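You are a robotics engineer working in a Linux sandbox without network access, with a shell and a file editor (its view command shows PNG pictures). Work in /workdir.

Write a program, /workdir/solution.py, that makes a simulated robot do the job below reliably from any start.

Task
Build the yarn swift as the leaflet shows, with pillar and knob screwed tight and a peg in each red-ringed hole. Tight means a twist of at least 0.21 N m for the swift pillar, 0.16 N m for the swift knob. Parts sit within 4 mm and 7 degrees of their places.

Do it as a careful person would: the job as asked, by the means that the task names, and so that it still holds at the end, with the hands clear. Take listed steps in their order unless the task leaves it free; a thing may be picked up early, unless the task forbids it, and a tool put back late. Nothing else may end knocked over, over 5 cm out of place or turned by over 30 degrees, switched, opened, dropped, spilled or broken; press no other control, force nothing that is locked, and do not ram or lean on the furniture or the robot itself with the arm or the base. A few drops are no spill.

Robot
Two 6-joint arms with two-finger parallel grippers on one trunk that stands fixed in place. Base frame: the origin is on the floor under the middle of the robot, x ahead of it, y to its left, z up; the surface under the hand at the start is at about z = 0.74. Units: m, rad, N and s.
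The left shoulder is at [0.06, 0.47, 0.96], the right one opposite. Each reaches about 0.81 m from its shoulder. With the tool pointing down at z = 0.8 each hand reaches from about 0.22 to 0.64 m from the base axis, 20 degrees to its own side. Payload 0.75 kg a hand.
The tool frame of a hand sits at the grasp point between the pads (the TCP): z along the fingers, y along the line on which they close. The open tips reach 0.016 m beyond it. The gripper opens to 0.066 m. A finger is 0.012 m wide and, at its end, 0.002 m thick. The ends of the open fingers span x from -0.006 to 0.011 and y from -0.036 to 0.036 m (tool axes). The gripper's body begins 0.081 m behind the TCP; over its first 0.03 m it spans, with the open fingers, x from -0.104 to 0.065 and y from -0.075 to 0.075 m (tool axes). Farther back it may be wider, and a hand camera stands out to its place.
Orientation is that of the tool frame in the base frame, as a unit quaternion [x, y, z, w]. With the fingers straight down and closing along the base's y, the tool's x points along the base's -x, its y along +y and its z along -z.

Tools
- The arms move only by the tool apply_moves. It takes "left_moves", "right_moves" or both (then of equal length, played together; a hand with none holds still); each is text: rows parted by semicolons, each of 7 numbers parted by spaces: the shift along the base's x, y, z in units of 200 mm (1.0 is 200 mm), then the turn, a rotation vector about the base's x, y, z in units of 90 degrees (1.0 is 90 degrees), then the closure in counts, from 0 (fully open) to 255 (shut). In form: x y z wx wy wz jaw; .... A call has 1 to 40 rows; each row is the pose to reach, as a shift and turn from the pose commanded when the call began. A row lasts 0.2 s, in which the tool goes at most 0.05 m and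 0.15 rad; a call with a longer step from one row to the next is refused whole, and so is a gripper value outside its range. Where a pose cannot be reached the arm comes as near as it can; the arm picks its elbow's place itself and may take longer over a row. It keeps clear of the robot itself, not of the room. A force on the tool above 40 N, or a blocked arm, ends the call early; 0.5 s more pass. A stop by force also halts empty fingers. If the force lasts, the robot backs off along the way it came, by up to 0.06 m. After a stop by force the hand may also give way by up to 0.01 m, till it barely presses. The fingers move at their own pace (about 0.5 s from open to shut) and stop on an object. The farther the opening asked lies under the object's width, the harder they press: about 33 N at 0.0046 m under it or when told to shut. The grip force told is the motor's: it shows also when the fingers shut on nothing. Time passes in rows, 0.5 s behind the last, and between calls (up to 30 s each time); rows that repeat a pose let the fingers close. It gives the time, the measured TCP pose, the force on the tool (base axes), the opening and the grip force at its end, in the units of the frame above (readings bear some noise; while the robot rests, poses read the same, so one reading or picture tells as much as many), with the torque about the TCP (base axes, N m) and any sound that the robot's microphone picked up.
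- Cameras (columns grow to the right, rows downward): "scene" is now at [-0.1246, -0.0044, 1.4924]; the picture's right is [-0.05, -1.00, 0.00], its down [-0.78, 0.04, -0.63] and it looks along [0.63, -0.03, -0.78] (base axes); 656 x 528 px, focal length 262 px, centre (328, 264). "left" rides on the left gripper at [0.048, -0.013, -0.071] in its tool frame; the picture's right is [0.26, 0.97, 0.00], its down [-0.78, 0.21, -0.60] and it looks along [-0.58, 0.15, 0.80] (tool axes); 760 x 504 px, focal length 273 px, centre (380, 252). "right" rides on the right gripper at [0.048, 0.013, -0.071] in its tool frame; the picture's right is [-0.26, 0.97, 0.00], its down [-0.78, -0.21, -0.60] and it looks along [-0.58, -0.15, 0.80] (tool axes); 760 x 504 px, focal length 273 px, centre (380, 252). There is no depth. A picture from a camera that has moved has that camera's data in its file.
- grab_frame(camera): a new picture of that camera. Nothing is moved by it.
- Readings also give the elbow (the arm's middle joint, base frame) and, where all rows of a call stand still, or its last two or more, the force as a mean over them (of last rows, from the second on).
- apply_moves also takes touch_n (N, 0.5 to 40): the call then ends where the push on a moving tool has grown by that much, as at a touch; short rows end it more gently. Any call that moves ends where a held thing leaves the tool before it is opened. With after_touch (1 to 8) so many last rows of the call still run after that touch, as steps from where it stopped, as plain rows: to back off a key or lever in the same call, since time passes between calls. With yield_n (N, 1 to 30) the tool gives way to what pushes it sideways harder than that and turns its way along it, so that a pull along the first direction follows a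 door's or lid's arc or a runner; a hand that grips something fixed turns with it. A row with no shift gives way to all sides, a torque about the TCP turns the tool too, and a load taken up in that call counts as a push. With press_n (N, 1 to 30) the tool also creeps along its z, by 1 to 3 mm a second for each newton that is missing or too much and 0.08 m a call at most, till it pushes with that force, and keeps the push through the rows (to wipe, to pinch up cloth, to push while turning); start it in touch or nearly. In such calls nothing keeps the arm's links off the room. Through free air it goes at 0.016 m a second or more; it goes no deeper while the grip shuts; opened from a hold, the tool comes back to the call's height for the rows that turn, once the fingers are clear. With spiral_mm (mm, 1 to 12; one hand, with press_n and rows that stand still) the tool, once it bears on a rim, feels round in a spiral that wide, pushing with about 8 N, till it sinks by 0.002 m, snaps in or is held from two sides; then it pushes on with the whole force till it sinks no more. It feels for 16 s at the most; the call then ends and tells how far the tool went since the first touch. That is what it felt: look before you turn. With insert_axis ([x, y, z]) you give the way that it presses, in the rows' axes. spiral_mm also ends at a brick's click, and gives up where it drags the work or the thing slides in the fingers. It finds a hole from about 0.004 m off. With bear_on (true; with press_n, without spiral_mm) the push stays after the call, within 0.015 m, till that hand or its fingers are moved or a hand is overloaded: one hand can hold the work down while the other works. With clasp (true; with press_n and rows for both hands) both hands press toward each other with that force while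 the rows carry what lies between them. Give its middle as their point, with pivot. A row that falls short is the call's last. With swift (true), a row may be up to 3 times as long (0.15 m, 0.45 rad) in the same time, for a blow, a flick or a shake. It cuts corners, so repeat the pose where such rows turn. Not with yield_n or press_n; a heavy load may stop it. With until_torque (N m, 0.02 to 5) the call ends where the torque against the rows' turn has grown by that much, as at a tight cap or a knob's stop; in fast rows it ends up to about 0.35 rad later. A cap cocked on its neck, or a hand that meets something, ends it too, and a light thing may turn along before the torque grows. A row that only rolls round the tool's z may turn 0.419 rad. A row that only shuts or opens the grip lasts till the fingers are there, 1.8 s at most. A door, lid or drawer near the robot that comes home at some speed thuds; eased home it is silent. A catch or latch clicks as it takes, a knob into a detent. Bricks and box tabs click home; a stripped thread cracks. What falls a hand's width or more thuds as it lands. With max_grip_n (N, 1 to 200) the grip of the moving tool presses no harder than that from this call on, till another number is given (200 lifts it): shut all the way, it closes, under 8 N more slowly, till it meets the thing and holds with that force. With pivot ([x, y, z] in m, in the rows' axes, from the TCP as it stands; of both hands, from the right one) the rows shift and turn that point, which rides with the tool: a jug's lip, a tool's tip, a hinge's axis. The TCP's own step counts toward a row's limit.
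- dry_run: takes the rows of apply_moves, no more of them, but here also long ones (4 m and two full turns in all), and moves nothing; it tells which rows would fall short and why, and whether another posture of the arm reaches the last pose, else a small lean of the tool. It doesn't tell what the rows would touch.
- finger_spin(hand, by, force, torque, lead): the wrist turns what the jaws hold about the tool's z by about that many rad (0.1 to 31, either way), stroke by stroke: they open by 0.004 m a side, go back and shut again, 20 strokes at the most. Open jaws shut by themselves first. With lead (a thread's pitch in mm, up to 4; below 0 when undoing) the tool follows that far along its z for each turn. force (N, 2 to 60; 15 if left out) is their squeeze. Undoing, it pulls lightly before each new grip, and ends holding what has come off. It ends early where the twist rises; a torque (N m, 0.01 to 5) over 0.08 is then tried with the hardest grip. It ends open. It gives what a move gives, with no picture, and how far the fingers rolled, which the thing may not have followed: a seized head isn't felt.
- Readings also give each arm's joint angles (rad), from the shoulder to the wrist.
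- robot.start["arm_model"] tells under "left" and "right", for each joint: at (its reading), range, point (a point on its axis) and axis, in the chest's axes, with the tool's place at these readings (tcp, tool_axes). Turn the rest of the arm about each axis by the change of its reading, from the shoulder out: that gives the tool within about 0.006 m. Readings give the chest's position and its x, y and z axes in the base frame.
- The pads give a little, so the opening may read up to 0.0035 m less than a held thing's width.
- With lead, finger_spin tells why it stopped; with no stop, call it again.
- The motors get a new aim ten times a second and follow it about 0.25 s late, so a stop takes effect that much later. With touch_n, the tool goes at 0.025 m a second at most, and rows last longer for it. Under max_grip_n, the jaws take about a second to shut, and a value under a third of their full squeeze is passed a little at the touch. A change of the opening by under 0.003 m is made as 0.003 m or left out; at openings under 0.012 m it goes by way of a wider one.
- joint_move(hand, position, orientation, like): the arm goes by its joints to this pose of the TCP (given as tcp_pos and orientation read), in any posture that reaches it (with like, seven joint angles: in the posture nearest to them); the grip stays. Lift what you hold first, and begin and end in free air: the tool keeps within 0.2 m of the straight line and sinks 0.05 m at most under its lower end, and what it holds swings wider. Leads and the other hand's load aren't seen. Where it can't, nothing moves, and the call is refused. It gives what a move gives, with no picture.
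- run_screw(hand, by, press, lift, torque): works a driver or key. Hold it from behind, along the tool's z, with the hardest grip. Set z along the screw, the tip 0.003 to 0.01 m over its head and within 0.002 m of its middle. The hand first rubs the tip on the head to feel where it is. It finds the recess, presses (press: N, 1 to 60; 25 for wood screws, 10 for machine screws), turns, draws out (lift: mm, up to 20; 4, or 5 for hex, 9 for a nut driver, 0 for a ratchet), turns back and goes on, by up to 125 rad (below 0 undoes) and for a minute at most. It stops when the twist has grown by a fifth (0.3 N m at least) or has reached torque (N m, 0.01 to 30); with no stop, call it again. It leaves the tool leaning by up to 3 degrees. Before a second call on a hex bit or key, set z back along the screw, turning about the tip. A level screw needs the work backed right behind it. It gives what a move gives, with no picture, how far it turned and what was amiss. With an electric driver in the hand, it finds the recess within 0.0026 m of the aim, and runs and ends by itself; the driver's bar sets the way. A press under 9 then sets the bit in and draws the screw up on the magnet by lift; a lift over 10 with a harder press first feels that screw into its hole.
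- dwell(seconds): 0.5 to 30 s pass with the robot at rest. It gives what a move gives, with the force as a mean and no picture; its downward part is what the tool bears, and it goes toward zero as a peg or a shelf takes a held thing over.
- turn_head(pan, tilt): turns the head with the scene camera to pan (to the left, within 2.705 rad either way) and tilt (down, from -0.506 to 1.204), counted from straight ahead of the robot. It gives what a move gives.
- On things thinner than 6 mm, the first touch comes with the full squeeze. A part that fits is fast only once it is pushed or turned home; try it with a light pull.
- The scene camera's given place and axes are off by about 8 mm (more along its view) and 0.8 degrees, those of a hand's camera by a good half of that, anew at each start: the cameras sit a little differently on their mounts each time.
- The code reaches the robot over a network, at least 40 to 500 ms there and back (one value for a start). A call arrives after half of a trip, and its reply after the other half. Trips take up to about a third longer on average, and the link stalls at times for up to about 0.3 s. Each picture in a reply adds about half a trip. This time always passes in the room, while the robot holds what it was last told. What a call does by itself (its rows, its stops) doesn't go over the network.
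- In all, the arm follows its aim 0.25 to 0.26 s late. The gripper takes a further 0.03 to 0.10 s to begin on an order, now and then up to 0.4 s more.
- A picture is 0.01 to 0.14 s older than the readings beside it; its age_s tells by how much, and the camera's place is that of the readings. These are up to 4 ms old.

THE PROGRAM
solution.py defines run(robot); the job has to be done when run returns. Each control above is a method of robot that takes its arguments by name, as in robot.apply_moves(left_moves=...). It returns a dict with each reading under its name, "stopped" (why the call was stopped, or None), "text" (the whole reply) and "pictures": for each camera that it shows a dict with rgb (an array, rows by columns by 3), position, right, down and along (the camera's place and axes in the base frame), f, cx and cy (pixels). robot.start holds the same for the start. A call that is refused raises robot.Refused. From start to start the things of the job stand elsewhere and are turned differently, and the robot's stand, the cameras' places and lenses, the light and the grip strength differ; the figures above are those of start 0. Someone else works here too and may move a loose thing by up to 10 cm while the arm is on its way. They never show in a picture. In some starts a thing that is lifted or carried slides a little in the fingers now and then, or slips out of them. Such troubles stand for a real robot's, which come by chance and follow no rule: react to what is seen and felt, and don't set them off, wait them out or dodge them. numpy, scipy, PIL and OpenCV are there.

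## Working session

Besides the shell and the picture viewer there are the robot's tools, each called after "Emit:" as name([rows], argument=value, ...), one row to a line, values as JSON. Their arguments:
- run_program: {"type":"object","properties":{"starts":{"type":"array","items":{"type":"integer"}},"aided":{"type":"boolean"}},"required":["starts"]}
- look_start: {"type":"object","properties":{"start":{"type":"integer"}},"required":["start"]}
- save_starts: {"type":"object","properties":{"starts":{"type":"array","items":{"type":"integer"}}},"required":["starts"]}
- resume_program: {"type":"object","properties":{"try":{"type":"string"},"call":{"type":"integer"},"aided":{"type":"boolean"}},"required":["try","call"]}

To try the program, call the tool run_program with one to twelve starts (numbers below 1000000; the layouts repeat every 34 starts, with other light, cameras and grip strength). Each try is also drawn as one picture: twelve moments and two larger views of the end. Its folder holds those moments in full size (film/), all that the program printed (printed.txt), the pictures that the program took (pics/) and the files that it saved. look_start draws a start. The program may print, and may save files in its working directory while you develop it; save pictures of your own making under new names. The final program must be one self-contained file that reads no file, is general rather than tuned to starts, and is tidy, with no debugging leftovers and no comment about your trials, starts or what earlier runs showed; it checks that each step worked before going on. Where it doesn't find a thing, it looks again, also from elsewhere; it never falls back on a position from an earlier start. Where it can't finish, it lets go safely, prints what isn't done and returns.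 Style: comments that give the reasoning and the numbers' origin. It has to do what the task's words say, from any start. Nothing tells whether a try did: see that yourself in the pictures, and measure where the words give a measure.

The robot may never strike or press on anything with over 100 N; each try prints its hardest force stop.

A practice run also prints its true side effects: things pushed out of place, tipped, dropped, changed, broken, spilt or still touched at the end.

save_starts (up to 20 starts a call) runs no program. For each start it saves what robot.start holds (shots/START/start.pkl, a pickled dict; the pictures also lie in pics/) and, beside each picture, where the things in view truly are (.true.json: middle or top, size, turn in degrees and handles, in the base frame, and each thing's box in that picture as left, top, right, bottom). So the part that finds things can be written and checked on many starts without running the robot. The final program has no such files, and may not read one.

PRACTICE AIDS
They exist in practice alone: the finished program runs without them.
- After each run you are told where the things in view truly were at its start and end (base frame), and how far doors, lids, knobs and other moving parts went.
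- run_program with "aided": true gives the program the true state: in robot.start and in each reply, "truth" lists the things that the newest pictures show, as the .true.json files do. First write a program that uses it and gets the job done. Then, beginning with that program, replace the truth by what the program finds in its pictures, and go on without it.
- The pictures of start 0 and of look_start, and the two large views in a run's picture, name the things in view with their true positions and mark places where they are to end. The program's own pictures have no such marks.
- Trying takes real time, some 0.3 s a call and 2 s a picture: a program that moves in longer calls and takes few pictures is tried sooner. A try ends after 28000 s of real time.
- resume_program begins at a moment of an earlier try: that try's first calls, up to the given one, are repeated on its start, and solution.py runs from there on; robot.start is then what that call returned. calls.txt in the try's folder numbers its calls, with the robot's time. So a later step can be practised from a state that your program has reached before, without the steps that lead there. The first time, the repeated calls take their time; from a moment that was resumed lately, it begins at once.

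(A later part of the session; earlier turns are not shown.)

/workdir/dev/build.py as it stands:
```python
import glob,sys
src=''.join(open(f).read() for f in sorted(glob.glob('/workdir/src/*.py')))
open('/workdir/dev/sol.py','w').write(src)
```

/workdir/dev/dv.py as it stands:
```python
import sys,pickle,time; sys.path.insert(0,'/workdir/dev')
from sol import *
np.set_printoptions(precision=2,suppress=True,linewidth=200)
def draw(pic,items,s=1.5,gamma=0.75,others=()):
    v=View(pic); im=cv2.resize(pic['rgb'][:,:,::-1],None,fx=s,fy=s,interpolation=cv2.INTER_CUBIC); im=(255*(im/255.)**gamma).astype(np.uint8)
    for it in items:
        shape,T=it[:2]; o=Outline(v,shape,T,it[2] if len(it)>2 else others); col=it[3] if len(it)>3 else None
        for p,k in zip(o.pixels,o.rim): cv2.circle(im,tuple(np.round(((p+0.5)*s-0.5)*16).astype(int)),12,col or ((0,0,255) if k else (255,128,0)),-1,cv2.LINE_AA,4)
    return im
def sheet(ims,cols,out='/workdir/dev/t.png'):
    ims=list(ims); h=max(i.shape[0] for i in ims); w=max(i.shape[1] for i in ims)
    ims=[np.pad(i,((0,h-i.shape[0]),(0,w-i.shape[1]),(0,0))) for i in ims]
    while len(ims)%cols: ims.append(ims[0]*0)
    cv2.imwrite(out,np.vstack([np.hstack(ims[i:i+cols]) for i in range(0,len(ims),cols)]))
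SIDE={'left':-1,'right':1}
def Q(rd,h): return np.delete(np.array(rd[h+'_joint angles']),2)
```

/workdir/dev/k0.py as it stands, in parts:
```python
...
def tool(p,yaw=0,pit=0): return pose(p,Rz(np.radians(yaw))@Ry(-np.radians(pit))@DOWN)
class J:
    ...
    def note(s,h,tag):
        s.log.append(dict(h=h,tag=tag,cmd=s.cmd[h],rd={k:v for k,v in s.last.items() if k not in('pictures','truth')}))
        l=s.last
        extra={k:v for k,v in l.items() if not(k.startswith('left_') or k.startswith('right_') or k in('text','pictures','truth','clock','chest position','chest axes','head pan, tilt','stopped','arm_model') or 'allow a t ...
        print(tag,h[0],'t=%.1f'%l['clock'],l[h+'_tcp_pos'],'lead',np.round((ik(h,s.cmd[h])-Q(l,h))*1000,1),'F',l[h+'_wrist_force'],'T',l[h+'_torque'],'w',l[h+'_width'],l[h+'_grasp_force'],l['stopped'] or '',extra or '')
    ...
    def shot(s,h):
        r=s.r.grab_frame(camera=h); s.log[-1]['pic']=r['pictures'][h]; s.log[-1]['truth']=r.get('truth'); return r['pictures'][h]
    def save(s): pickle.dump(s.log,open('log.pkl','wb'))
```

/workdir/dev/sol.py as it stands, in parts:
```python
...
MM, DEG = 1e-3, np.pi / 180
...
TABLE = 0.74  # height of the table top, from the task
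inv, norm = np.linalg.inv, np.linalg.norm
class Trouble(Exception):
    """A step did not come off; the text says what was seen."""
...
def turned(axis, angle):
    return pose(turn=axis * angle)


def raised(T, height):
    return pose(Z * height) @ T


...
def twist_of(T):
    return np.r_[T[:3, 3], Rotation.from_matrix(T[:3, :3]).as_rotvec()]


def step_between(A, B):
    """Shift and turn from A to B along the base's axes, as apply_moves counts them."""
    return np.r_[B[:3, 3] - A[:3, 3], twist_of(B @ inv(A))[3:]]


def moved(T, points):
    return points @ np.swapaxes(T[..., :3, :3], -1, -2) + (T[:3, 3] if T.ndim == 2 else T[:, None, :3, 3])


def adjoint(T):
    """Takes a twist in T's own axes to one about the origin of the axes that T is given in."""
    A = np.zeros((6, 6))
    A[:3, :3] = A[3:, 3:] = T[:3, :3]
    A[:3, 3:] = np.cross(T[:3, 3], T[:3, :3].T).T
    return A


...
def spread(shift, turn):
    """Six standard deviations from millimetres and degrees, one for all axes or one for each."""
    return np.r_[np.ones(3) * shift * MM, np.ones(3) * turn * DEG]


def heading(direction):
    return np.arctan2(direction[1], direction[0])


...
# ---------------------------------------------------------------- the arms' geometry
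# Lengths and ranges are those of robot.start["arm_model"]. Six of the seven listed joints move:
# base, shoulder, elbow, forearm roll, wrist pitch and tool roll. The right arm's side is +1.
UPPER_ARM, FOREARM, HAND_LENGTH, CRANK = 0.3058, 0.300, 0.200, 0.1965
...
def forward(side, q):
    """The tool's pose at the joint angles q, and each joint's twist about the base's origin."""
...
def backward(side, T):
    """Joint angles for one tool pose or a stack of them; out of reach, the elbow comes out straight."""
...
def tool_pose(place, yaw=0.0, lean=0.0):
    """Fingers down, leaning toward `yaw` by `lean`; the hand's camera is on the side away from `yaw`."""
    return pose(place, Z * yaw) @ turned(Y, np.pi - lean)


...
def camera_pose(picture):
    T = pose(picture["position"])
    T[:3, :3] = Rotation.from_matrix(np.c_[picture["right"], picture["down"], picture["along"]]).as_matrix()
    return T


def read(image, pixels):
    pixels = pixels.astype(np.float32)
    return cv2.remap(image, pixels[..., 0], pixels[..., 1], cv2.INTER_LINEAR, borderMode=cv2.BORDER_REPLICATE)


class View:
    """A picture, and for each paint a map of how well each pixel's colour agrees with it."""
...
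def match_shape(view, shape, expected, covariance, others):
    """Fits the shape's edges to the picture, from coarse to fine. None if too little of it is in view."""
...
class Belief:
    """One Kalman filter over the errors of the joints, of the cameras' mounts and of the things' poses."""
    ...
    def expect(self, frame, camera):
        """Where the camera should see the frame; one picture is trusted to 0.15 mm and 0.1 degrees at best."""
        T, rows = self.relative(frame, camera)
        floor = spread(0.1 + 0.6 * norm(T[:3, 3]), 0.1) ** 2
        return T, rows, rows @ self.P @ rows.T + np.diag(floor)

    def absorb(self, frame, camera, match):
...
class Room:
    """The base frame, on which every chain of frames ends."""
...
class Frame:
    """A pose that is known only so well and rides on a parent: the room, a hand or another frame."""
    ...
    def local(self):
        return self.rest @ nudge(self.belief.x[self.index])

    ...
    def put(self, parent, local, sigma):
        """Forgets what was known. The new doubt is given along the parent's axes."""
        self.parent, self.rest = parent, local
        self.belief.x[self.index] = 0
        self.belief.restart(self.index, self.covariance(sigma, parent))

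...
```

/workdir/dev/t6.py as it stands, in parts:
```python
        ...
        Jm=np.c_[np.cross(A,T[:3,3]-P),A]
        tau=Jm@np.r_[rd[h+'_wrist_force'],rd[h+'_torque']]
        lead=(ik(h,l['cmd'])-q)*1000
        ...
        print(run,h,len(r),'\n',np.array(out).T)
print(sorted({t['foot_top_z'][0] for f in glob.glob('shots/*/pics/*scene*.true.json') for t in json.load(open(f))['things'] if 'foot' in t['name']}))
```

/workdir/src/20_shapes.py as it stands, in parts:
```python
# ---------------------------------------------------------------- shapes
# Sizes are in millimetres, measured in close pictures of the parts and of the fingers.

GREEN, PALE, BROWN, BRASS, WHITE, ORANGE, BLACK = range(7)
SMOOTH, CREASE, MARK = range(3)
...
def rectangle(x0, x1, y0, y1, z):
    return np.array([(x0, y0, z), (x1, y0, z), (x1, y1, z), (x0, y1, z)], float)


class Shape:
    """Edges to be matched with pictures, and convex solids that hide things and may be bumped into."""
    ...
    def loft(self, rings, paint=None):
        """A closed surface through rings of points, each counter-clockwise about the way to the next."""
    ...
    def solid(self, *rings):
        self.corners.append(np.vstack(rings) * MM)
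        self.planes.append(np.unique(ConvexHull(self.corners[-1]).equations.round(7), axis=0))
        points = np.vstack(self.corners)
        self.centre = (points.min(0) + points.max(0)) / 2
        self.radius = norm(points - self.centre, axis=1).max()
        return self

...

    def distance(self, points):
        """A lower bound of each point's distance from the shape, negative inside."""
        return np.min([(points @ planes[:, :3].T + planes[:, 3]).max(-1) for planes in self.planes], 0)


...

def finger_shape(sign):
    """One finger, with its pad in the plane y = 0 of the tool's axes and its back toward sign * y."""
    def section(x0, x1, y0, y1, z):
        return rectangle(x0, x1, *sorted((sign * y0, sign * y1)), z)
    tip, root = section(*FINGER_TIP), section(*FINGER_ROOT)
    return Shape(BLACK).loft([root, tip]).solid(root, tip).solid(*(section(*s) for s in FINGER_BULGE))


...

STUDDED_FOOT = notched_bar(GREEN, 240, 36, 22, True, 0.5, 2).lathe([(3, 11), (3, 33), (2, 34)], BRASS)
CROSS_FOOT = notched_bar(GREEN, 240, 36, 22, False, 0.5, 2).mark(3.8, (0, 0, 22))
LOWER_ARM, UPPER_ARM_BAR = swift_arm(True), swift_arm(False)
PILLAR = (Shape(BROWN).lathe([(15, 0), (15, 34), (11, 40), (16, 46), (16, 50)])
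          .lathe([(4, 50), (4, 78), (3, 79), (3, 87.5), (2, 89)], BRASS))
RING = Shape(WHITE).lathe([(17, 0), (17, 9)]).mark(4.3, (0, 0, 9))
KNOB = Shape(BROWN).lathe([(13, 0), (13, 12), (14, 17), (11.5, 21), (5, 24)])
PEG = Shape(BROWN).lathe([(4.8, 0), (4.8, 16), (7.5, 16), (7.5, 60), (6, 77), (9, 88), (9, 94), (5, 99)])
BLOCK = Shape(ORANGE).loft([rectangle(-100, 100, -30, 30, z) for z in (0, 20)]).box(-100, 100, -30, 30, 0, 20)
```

View /workdir/dev/t.png

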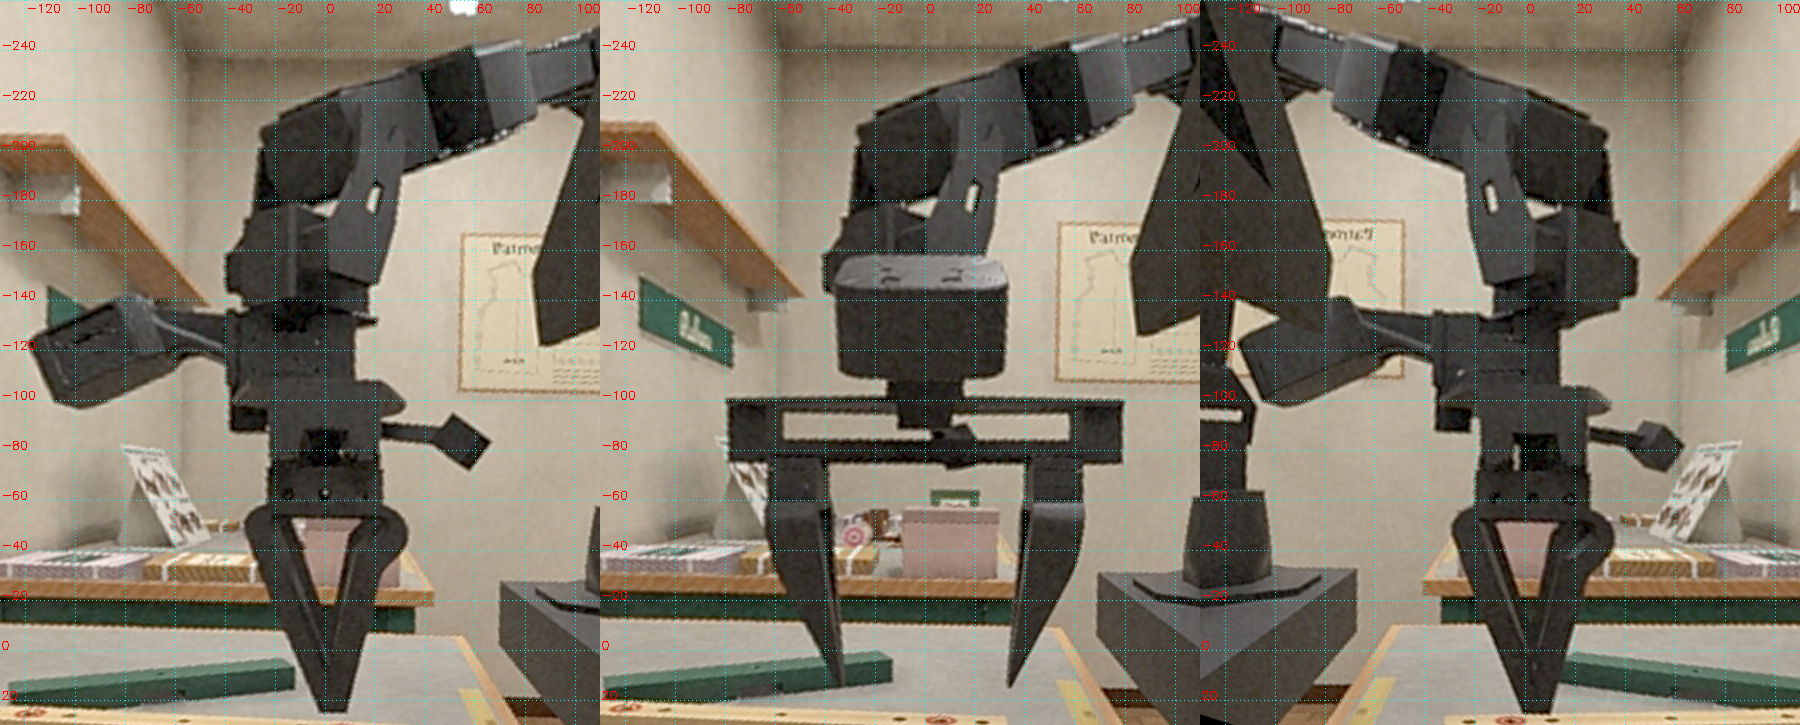

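```bash
cd /workdir/src
python3 - <<'E'
s=open('20_shapes.py').read()
a=s.index('def finger_shape'); b=s.index('STUDDED_FOOT =')
s=s[:a]+'''# A finger's sections (x from, x to, inner y, outer y, z) in the tool's axes, with y counted from its pad.
FINGER = np.array([(-1.6, 8.4, 0, 1.55, 14.7), (-12, 14.5, 2.8, 14.7, -15.3), (-20.7, 19.6, 5.2, 25.6, -40.3),
                   (-28, 32, 4, 26, -53), (-28, 32, 4, 26, -62), (-22, 29, 4, 26, -78)])


def finger_rings(sections, sign, width):
    return [rectangle(x0, x1, *sorted(sign * (y + width / MM / 2) for y in (y0, y1)), z) for x0, x1, y0, y1, z in sections]


def fingers_shape(width):
    """Both fingers at this opening. Only the straight edges of the tips are matched with pictures."""
    fingers = Shape(BLACK)
    for sign in (-1, 1):
        rings = finger_rings(FINGER, sign, width)
        fingers.loft(rings[1::-1]).solid(*rings[:3]).solid(*rings[2:])
    fingers.edges = fingers.edges[fingers.edges[:, 5] > 0]
    fingers.edges[:, 12] = SMOOTH
    return fingers


def hand_balls(side, width):
    """Balls (x, y, z, radius) that cover the hand: fingers, rail, camera, the block opposite it, motor and wrist."""
    heights = (14.7, 7, -2, -12, -22, -32, -43, -55, -67)
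    sections = np.array([np.interp(-np.array(heights), -FINGER[:, 4], column) for column in FINGER.T]).T
    rings = np.array([finger_rings(sections, sign, width) for sign in (-1, 1)])
    points = np.concatenate([rings, (rings + np.roll(rings, 1, 2))[:, :, 1::2] / 2], 2).reshape(-1, 3)
    body = ([(x, y, -88, 14) for x in (-10, 10) for y in range(-64, 65, 16)]
            + [(54, 13 * side, -83, 15), (35, 10 * side, -87, 8), (-55, 0, -122, 22), (-8, 0, -115, 38)]
            + [(x, y, -118, 24) for x in (-98, -78) for y in (-10, 10)] + [(0, 0, z, 45) for z in (-160, -200)])
    return np.vstack([np.c_[points, 0 * points[:, 0]], body]) * MM


'''+s[b:]
s=s.replace('''    def distance(self, points):''','''    def balls(self):
        """Points over the surface, a centimetre or so apart, as balls of no radius."""
        points = np.vstack([np.linspace(edge[:3], edge[3:6], 2 + int(norm(edge[3:6] - edge[:3]) / 0.012))
                            for edge in self.edges[self.edges[:, 12] != MARK]])
        points = points[np.unique(np.round(points / 0.009), axis=0, return_index=True)[1]]
        return np.c_[points, np.zeros(len(points))]

    def distance(self, points):''')
open('20_shapes.py','w').write(s)
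E
cat > 40_arm.py <<'E'
# ---------------------------------------------------------------- one arm

FULL_OPENING = 0.066
# The joints are springs (N m per rad) with dry friction, so a joint comes to rest short of its command.
# These figures were read off the force and angle readings; the arm refines the last two as it moves.
STIFFNESS = np.array([80, 80, 70, 30, 30, 15.0])
DEAD_BAND = np.array([5, 13, 9, 3, 3, 5]) * 1e-3
DROOP = np.array([0, -3, -2.5, 0, 0, 0]) * 1e-3  # rad for each N m of the hand's weight
# The true angles differ from their readings by a constant, by some bending, and by a rest that wanders.
OFFSET_SIGMA = np.array([25, 25, 25, 40, 40, 40]) * 1e-3
BENDING_SIGMA = np.array([1, 3, 4, 8, 8, 1]) * 1e-3
WANDER_SIGMA = np.array([1.5, 1.5, 2, 3, 3, 3]) * 1e-3
LOWEST = np.array([-1.0, -1.7, CRANK + 0.04, -2.9, 0.05, -3.04])
HIGHEST = np.array([2.0, 1.2, 2.9, 2.9, 2.18, 3.04])


def joint_torques(side, q, force, point=np.zeros(3)):
    """The torques that a force at a point of the tool puts on the joints."""
    T, twists = forward(side, q)
    return twists.T @ np.r_[force, np.cross(moved(T, point), force)]


class Arm:
    """Moves the true tool, which is neither where it is read to be nor where it is told to go."""

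    def __init__(self, robot, belief, name):
        self.robot, self.belief, self.name, self.side = robot, belief, name, 1 if name == "right" else -1
        self.offset, self.bending, self.wander = map(belief.reserve, (OFFSET_SIGMA, BENDING_SIGMA, WANDER_SIGMA))
        self.reading = self.held = None
        self.note(robot.start)
        self.command, self.closure = self.reading, 0
        mount = inv(forward(self.side, self.reading)[0]) @ camera_pose(robot.start["pictures"][name])
        self.camera = Frame(self, mount, spread(4.5, 0.3))  # the task's figures for the mount
        # For each joint, its lead = bias + droop * weight + dead band * direction, as a small Kalman filter.
        self.leads = np.c_[np.zeros(6), DROOP, DEAD_BAND]
        self.lead_doubt = np.array([np.diag([0.005, 0.002, 0.4 * band]) ** 2 for band in DEAD_BAND])

    def note(self, reply):
        """Takes in new readings. The joints are read in steps of 1.5 mrad; the tool's place is finer."""
        self.reply = reply
        self.width, self.torque = reply[self.name + "_width"], np.array(reply[self.name + "_torque"])
        q = np.delete(reply[self.name + "_joint angles"], 2)
        T, twists = forward(self.side, q)
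        told = pose(reply[self.name + "_tcp_pos"], Rotation.from_quat(reply[self.name + "_orientation"]).as_rotvec())
        sigma = spread(0.15, 0.07)
        rows = adjoint(pose(-T[:3, 3])) @ twists / sigma[:, None]
        q = q + np.linalg.solve(rows.T @ rows + np.eye(6) / 0.0007 ** 2, rows.T @ (step_between(T, told) / sigma))
        if self.reading is not None:
            kept = np.exp(-norm(q - self.reading) / 1.5)
            self.belief.x[self.wander] *= kept
            self.belief.P[self.wander] *= kept
            self.belief.P[:, self.wander] *= kept
            self.belief.P[self.wander, self.wander] += np.diag(WANDER_SIGMA ** 2 * (1 - kept ** 2))
        self.reading, self.weight = q, self.weight_at(q)

    def weight_at(self, q):
        return joint_torques(self.side, q, -11 * Z, -0.12 * Z)

    def error(self, weight):
        x = self.belief.x
        return x[self.offset] + x[self.wander] + x[self.bending] * weight

    def angles(self):
        return self.reading + self.error(self.weight)

    def pose(self):
        return forward(self.side, self.angles())[0]

    def twists(self):
        joints, twists = forward(self.side, self.angles())[1], np.zeros((6, len(self.belief.x)))
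        twists[:, self.offset] = twists[:, self.wander] = joints
        twists[:, self.bending] = joints * self.weight
        return twists

    def jump(self, q):
        """Goes by the joints through free air; unlike rows, this sets the command anew."""
        q = np.clip(q - self.error(self.weight_at(q)), LOWEST, HIGHEST)
        T = forward(self.side, q)[0]
        self.note(self.robot.joint_move(hand=self.name, position=T[:3, 3].tolist(), like=np.insert(q, 2, 0).tolist(),
                                        orientation=Rotation.from_matrix(T[:3, :3]).as_quat().tolist()))
        self.command = q

    def play(self, commands):
        """Sends the commands as rows, with more rows between those that lie too far apart."""
        rows, last = [], self.command
        for q in np.clip(commands, LOWEST, HIGHEST):
            step = step_between(forward(self.side, last)[0], forward(self.side, q)[0])
            only_rolls = abs(q - last)[:5].max() < 1e-9
            count = 1 + int(max(norm(step[:3]) / 0.046, norm(step[3:]) / (0.4 if only_rolls else 0.14)))
            rows += list(np.linspace(last, q, count + 1)[1:])
            last = q
        for first in range(0, len(rows), 40):
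            start, part = forward(self.side, self.command)[0], rows[first:first + 40]
            steps = [step_between(start, forward(self.side, q)[0]) / np.repeat([0.2, np.pi / 2], 3) for q in part]
            text = "; ".join(" ".join(f"{value:.6f}" for value in step) + f" {self.closure}" for step in steps)
            self.note(self.robot.apply_moves(**{self.name + "_moves": text}))
            self.command = part[-1]
            if self.reply["stopped"]:
                raise Trouble(f"the {self.name} arm stopped: {self.reply['stopped']}")

    def follow(self, path, push=np.zeros(3), learn=True):
        """Goes through true joint angles, a row for each, with every joint told ahead by its lead.

        With a push (N), the joints are told further by what their springs need to exert it at the tool."""
        path = np.vstack([self.angles(), path])
        commands, directions = [], np.zeros(6)
        for k, q in enumerate(path[1:], 1):
            # A joint that has next to no way to go is told the middle of its dead band, and so stays put.
            way = path[min(k + 2, len(path) - 1)] - path[max(k - 3, 0)]
            directions = np.where(abs(way) > 0.0008, np.sign(way), directions)
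            weight = self.weight_at(q)
            terms = np.c_[np.ones(6), weight, directions]
            commands.append(q - self.error(weight) + np.sum(self.leads * terms, 1)
                            + joint_torques(self.side, q, push) / STIFFNESS)
        self.play(commands + commands[-1:] * 2)
        for joint in np.flatnonzero(directions * learn):
            doubt, row = self.lead_doubt[joint], terms[joint]
            doubt[0, 0] += 0.001 ** 2 + 0.003 ** 2 * min(1, norm(path[-1] - path[0]))
            gain = doubt @ row / (row @ doubt @ row + 0.0015 ** 2)
            miss = self.command[joint] - self.reading[joint] - self.leads[joint] @ row
            self.leads[joint] += gain * np.clip(miss, -0.02, 0.02)
            doubt -= np.outer(gain, row @ doubt)

    def glide(self, waypoints, speed=0.04, **options):
        """Goes through joint angles at so many metres a row at most, starting and ending gently."""
        corners = np.vstack([self.angles(), waypoints])
        fine = np.vstack([np.linspace(a, b, 2 + int(abs(b - a).max() / 0.1))[:-1] for a, b in zip(corners, corners[1:])]
                         + [corners[-1]])
        poses = [forward(self.side, q)[0] for q in fine]
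        steps = np.array([step_between(a, b) for a, b in zip(poses, poses[1:])])
        lengths = np.r_[0, np.cumsum(np.maximum(norm(steps[:, :3], axis=1), norm(steps[:, 3:], axis=1) / 3) + 1e-9)]
        count = 1 + int(lengths[-1] / speed)
        paces = np.minimum(1, np.minimum(np.arange(count + 3) + 1, np.arange(count + 3, 0, -1) ** 2 / 5) / 2)
        while paces.sum() * speed < lengths[-1]:
            paces = np.insert(paces, len(paces) // 2, 1)
        spots = np.cumsum(paces) / paces.sum() * lengths[-1]
        self.follow(np.array([np.interp(spots, lengths, column) for column in fine.T]).T, **options)

    def line_to(self, T):
        """Joint angles along the straight line to a pose."""
        start = self.pose()
        step = step_between(start, T)
        shares = np.linspace(0, 1, 2 + int(norm(step[:3]) / 0.015))[1:]
        return backward(self.side, np.array([pose(start[:3, 3] + s * step[:3], s * step[3:]) @ pose(-start[:3, 3]) @ start
                                             for s in shares]))

    def slide(self, T, speed=0.012, **options):
        self.glide(self.line_to(T), speed, **options)

    def miss(self, T, point=np.zeros(3)):
        """How far a point of the tool is from where the pose T would have it, and the turn that is lacking."""
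        return step_between(self.pose() @ pose(point), T @ pose(point))

    def settle(self, T, point=np.zeros(3), within=0.4 * MM, tries=5):
        """Corrects until the point is sideways within the distance; height and lean matter less."""
        for _ in range(tries):
            miss = self.miss(T, point)
            if norm(miss[:2]) < within and abs(miss[2]) < 5 * within and norm(miss[3:]) < 30 * within:
                return
            self.follow(self.line_to(T))

    def grip(self, width):
        self.closure = int(np.clip(round(255 * (1 - width / FULL_OPENING)), 0, 255))
        self.play([self.command] * 3)


E
cat > 50_cell.py <<'E'
# ---------------------------------------------------------------- the workplace

ON_TABLE = spread((0, 0, 0.2), (0.1, 0.1, 0))  # how truly a thing lies on the table


class Thing(Frame):
    def __init__(self, room, name, shape):
        super().__init__(room, np.eye(4), np.ones(6))
        self.name, self.shape, self.balls = name, shape, shape.balls()
        self.known = False


class Cell:
    """The robot, the things, and the pictures that keep track of them."""

    def __init__(self, robot):
        self.robot, self.belief = robot, Belief()
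        self.room = Room(self.belief)
        self.left, self.right = self.arms = [Arm(robot, self.belief, name) for name in ("left", "right")]
        self.things = [Thing(self.room, name, shape) for name, shape in [
            ("studded foot", STUDDED_FOOT), ("cross foot", CROSS_FOOT), ("pillar", PILLAR), ("bearing ring", RING),
            ("lower arm", LOWER_ARM), ("upper arm", UPPER_ARM_BAR), ("knob", KNOB), ("peg block", BLOCK)]
            + [(f"peg {number}", PEG) for number in (1, 2, 3, 4)]]
        self.foot, self.cross, self.pillar, self.ring, self.lower, self.upper, self.knob, self.block = self.things[:8]
        self.pegs = self.things[8:]
        for arm in self.arms:
            self.find_fingers(arm, View(robot.start["pictures"][arm.name]))

    def find_fingers(self, arm, view):
        """Where the fingers appear tells how the camera sits on the hand."""
        T, _, covariance = self.belief.expect(arm, arm.camera)
        match = match_shape(view, fingers_shape(arm.width), T, covariance, [])
        found = match is not None and match.support > 0.8
        if found:
            self.belief.absorb(arm, arm.camera, match)
        return found

    def match(self, view, camera, thing):
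        back = inv(camera.pose())
        others = [(other.shape, back @ other.pose(), MM) for other in self.things if other.known and other is not thing]
        others += [(fingers_shape(arm.width), back @ arm.pose(), 0.7 * MM) for arm in self.arms if arm.camera is camera]
        T, _, covariance = self.belief.expect(thing, camera)
        return match_shape(view, thing.shape, T, covariance, others)

    def confirm(self, view, camera, thing):
        """True if the picture shows the thing about where it is believed to be, which is then refined."""
        match = self.match(view, camera, thing)
        if match is None:
            return None
        good = match.support > 0.65 and (match.colour > 0.5 or thing is self.ring) and match.surprise < 5
        if good:
            self.belief.absorb(thing, camera, match)
        return good

    def look(self, arm, within=0.4):
        view = View(self.robot.grab_frame(camera=arm.name)["pictures"][arm.name])
        eye = arm.camera.pose()[:3, 3]
        near = [(norm(moved(t.pose(), t.shape.centre) - eye), t) for t in self.things if t.known]
        near = sorted(((t.shape.radius / distance, t) for distance, t in near if distance < within), key=lambda p: -p[0])
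        return {thing: self.confirm(view, arm.camera, thing) for _, thing in near}


E
cd ../dev; python3 build.py
cat > hook.py <<'E'
"""development wrappers: logging, overlays, truth"""
from dv import *
import sol,os
class Rec:
    def __init__(s,robot):
        s.r=robot; s.start=robot.start; s.Refused=robot.Refused; s.n=0; s.truth=robot.start.get('truth'); s.log=[]; s.clock=0; s.pic=None
    def __getattr__(s,name):
        if name.startswith('__') or name=='r': raise AttributeError(name)
        f=getattr(s.r,name)
        def call(**kw):
            s.n+=1; out=f(**kw); s.log.append((name,kw,out))
            if out.get('truth'): s.truth=out['truth']
            if name=='grab_frame': s.pic=out['pictures'][kw['camera']]
            s.clock=out.get('clock',s.clock)
            extra={k:v for k,v in out.items() if not(k.startswith('left_') or k.startswith('right_') or k in('text','pictures','truth','clock','chest position','chest axes','head pan, tilt','stopped','arm_model') or 'allow a turn' in k)}
            if extra or out.get('stopped'): print('   !! call',s.n,name,out.get('stopped'),extra)
            return out
        return call
    def save(s): pickle.dump((s.start,s.log),open('rec.pkl','wb'))
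    def __getstate__(s): return {}
VERBOSE=True
def spy(C):
    match,confirm,look=C.match,C.confirm,C.look
    def match_(self,view,camera,thing,*a,**k):
        m=match(self,view,camera,thing,*a,**k); self._m=m; self._e=self.belief.expect(thing,camera)[0]; return m
    def confirm_(self,view,camera,thing,*a,**k):
        ok=confirm(self,view,camera,thing,*a,**k); m=self._m
        if m is not None:
            d=np.linalg.norm((m.T[:3,3]-self._e[:3,3]))*1000
            self.__dict__.setdefault('_seen',[]).append((thing,m,ok,d))
        return ok
    def look_(self,arm,*a,**k):
        self._seen=[]; out=look(self,arm,*a,**k); report(self,arm); return out
    C.match,C.confirm,C.look=match_,confirm_,look_
def report(self,arm):
    r=self.robot
    if VERBOSE: print('   look',r.n,arm.name[0],' | '.join('%s%s s%.2f c%.2f z%.1f d%.1f'%('' if ok else '**',t.name,m.support,m.colour,m.surprise,d) for t,m,ok,d in self._seen))
    back=inv(arm.camera.pose()); F=(fingers_shape(arm.width),back@arm.pose(),.7e-3)
    oth=lambda t:[(o.shape,back@o.pose(),MM) for o in self.things if o.known and o is not t]+[F]
    im=draw(r.pic,[(t.shape,m.T,oth(t),None if ok else (0,255,255)) for t,m,ok,d in self._seen],1.25)
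    os.makedirs('ov',exist_ok=True); cv2.imwrite('ov/%03d.jpg'%r.n,im,[cv2.IMWRITE_JPEG_QUALITY,90])
def from_truth(cell,truth,sig=2):
    pegs=iter(cell.pegs)
    for t in truth:
        c=np.array(t['centre']); yaw=t['yaw']*DEG; n=t['name']; T=pose([c[0],c[1],TABLE],Z*yaw)
        th={'studded swift foot':cell.foot,'cross foot':cell.cross,'bearing ring':cell.ring,'swift knob':cell.knob,'swift pillar':cell.pillar,'peg block':cell.block}.get(n)
        if n=='swift arm': th=cell.lower if t['tilt']<90 else cell.upper
        if n=='yarn peg': th=next(pegs); T=raised(T,.004)
        if n=='swift pillar' and t['tilt']>45: T=T@pose([.0445,0,.015],Z*np.pi)@turned(Y,88.8*DEG)
        if th is None: continue
        th.put(cell.room,T,ON_TABLE+spread((sig,sig,0),(0,0,1))+(spread(0,(1,1,0)) if n=='yarn peg' else 0)); th.known=True
def tell(cell,*names):
    for t in cell.robot.truth:
        if any(n in t['name'] for n in names): print('   truth',t['name'],t['centre'],t['yaw'],t['tilt'],t['foot_top_z'])
def where(t):
    T=t.pose(); return '%s at %s yaw %.1f tilt %.1f'%(t.name,np.round(T[:3,3]*1000,1),heading(T[:3,0])/DEG,np.arccos(min(1,T[2,2]))/DEG)
def state(arm,T=None,tag='',point=np.zeros(3)):
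    m=arm.miss(T,point)*1000 if T is not None else None
    print(tag,arm.name[0],'#%d t=%.0f'%(arm.robot.n,arm.robot.clock),'tcp',np.round(arm.pose()[:3,3]*1000,1),'miss',None if m is None else np.round(m,1),'lead',np.round((arm.command-arm.reading)*1000),'F',arm.reply[arm.name+'_wrist_force'],'T',arm.reply[arm.name+'_torque'],'w',arm.width)
def checkpoint(cell,name):
    pickle.dump(cell,open('/workdir/dev/cp_%s.pkl'%name,'wb')); print('== checkpoint',name,'after call',cell.robot.n); 
def restore(robot,name):
    cell=pickle.load(open('/workdir/dev/cp_%s.pkl'%name,'rb')); cell.robot=robot
    for a in cell.arms: a.robot=robot
    return cell
E
cat > ../solution.py <<'E'
import sys; sys.path.insert(0,'/workdir/dev')
from hook import *
spy(Cell)
def run(robot):
    robot=Rec(robot)
    try: go(robot)
    finally: robot.save()
def go(robot):
    c=Cell(robot); L,R=c.arms
    from_truth(c,robot.truth)
    for a in c.arms: print(a.name,twist_of(a.camera.local())*1000)
    for a in c.arms: a.jump(backward(a.side,tool_pose([.36,-.58*a.side,1.03])))
    for a,views in((R,[([.42,-.42,.93],0,0),([.42,-.3,.90],80,0),([.40,-.08,.90],20,15),([.40,-.10,.88],150,-10)]),(L,[([.40,.3,.95],0,0),([.40,.1,.92],-90,0),([.36,.06,.88],-20,15),([.36,.12,.90],-170,-10)])):
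        for p,yaw,lean in views:
            T=tool_pose(p,yaw*DEG,lean*DEG); a.glide([backward(a.side,T)]); state(a,T,'view'); c.look(a)
            print('    off',a.error(a.weight)*1000,'sd',np.sqrt(np.diag(c.belief.P))[a.offset]*1000)
        rng=np.random.default_rng(1)
        T0=tool_pose([.39,-.03*a.side,.86],(52 if a is R else -50)*DEG)
        a.glide([backward(a.side,T0)]); state(a,T0,'hub')
        for k in range(5):
            T=pose(rng.normal(size=3)*[.002,.002,0])@T0
            for i in range(3): a.follow(a.line_to(T)); state(a,T,'  fix%d'%i)
            Tn=raised(T,-.02); a.slide(Tn,.006); state(a,Tn,' down')
            Tn=raised(T,-.04); a.slide(Tn,.006); state(a,Tn,' down')
            a.slide(raised(T,.02)); a.slide(T); state(a,T,' up  ')
        print(a.leads*1000)
        a.glide([backward(a.side,raised(T0,.08)),backward(a.side,tool_pose([.36,-.58*a.side,1.03]))])
    for t in c.things: print(where(t))
    checkpoint(c,'a')
E
```

```text
(no output)
```

Emit:
run_program(starts=[5], aided=true)

```text
start 5: the program ran to its end; ended at 206 s after 92 calls; force stops 0; side effects: none; picture: runs/010_start5/film.png
truly, at the start (base frame, m): studded swift foot middle [0.387, -0.013, 0.757], turned 89.0 degrees; cross foot middle [0.462, -0.479, 0.751], turned 20.0 degrees; bearing ring middle [0.302, 0.141, 0.744], turned 3.0 degrees; swift arm middle [0.434, -0.327, 0.749], turned 2.0 degrees; swift arm middle [0.472, -0.384, 0.749], turned 0.0 degrees; yarn peg middle [0.4, 0.383, 0.793], turned -68.0 degrees; yarn peg middle [0.419, 0.336, 0.793], turned -68.0 degrees; yarn peg middle [0.437, 0.29, 0.793], turned -68.0 degrees; yarn peg middle [0.456, 0.243, 0.793], turned -68.0 degrees; swift pillar middle [0.306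, 0.346, 0.756], turned -113.0 degrees; swift knob middle [0.454, 0.146, 0.752], turned -117.0 degrees; peg block middle [0.428, 0.313, 0.75], turned -68.0 degrees; leaflet middle [0.692, 0.068, 0.873], turned -84.0 degrees
truly, at the end (base frame, m): studded swift foot middle [0.387, -0.013, 0.757], turned 89.0 degrees; cross foot middle [0.462, -0.479, 0.751], turned 20.0 degrees; bearing ring middle [0.302, 0.141, 0.744], turned 3.0 degrees; swift arm middle [0.434, -0.327, 0.749], turned 2.0 degrees; swift arm middle [0.472, -0.384, 0.749], turned 0.0 degrees; yarn peg middle [0.4, 0.383, 0.793], turned -68.0 degrees; yarn peg middle [0.419, 0.336, 0.793], turned -68.0 degrees; yarn peg middle [0.437, 0.29, 0.793], turned -68.0 degrees; yarn peg middle [0.456, 0.243, 0.793], turned -68.0 degrees; swift pillar middle [0.306, 0.346, 0.756], turned -113.0 degrees; swift knob middle [0.454, 0.146, 0.752], turned -117.0 degrees; peg block middle [0.428, 0.313, 0.75], turned -68.0 degrees
.7] lead [ -4. -11. -15.  -1.   1.   2.] F [-3.8, 4.3, 1.1] T [-0.02, -0.08, -0.04] w 0.066
  fix2 l #80 t=176 tcp [390.5  28.9 860.3] miss [ 0.   1.1 -0.3  5.3  2.2  1.1] lead [  6. -11. -16.  -3.   4.   2.] F [-3.2, 4.6, 0.1] T [-0.1, 0.02, 0.01] w 0.066
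 down l #81 t=179 tcp [390.2  29.2 840.7] miss [ 0.4  0.8 -0.7  4.   1.   1.3] lead [-1. -9. -2. -4. -2.  2.] F [0.0, -0.9, 1.1] T [0.05, 0.05, 0.05] w 0.066
 down l #82 t=182 tcp [391.3  30.9 819.5] miss [-0.8 -0.8  0.5  1.3 -0.8 -2.2] lead [ -3. -10.  -4.  -5.  -1.   2.] F [-0.2, 1.4, 2.5] T [0.08, 0.04, 0.01] w 0.066
 up   l #84 t=187 tcp [390.2  30.1 859.6] miss [ 0.4 -0.1  0.4  0.2 -1.6  3.3] lead [ -5. -11.  -2.   1.  -4.   1.] F [-0.7, 0.2, 1.0] T [0.07, 0.04, 0.03] w 0.066
  fix0 l #85 t=188 tcp [388.6  29.7 859.3] miss [-0.1 -0.1  0.7  3.4  5.5 -3.7] lead [  5. -34. -12.  -1.   8.   3.] F [3.2, -4.1, -1.8] T [-0.02, 0.01, -0.02] w 0.066
  fix1 l #86 t=190 tcp [388.   29.2 860.9] miss [ 0.6  0.5 -0.9  0.4  0.5  1.8] lead [ -1.  -8. -20.   3.   6.  -2.] F [-3.2, 3.1, 0.9] T [0.04, 0.0, 0.04] w 0.066
  fix2 l #87 t=191 tcp [388.2  30.  858. ] miss [ 0.3 -0.3  2.  -2.7 -3.7  1.7] lead [ -5. -13. -13.  -1.   1.   4.] F [-4.1, 6.2, 0.5] T [-0.06, -0.04, -0.05] w 0.066
 down l #88 t=193 tcp [389.4  29.7 841.8] miss [-0.8  0.  -1.8 -2.7  1.   0.7] lead [  1. -12.   2.   0.  -8.   5.] F [0.3, -1.4, 2.3] T [0.07, -0.02, -0.03] w 0.066
 down l #89 t=196 tcp [388.7  29.  820.5] miss [-0.2  0.7 -0.5  2.3  0.  -0.1] lead [  0. -12.   1.   2.  -4.   2.] F [0.5, -1.3, 0.8] T [0.09, 0.01, -0.01] w 0.066
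 up   l #91 t=201 tcp [388.5  29.1 861.3] miss [ 0.1  0.5 -1.3  4.1  0.4 -1.4] lead [  1. -10.  -1.  -1.  -2.   1.] F [0.8, -0.6, 1.0] T [0.1, 0.06, 0.03] w 0.066
[[ 0.45  0.    5.46]
 [ 2.33 -4.43 13.41]
 [-2.13 -1.81  6.86]
 [ 1.25 -0.16  2.2 ]
 [-0.41  0.14  2.74]
 [ 1.51  0.    3.81]]
studded foot at [388.9 -13.9 739.9] yaw 88.8 tilt 0.0
cross foot at [ 463.5 -479.9  739.9] yaw 19.9 tilt 0.1
pillar at [283.4 308.9 755.1] yaw 67.1 tilt 88.8
bearing ring at [302.8 142.6 740. ] yaw 3.0 tilt 0.0
lower arm at [ 435.1 -328.   740.1] yaw 1.9 tilt 0.0
upper arm at [ 474.1 -384.8  740. ] yaw 0.1 tilt 0.0
knob at [455.7 146.6 740. ] yaw -117.0 tilt 0.0
peg block at [431.5 310.7 739.9] yaw -68.8 tilt 0.0
peg 1 at [400. 383. 744.] yaw -68.0 tilt 0.0
peg 2 at [418.  338.3 744. ] yaw -68.1 tilt 0.8
peg 3 at [437.5 289.5 744. ] yaw -68.0 tilt 0.4
peg 4 at [456.2 241.3 744. ] yaw -67.9 tilt 0.9
== checkpoint a after call 92
```

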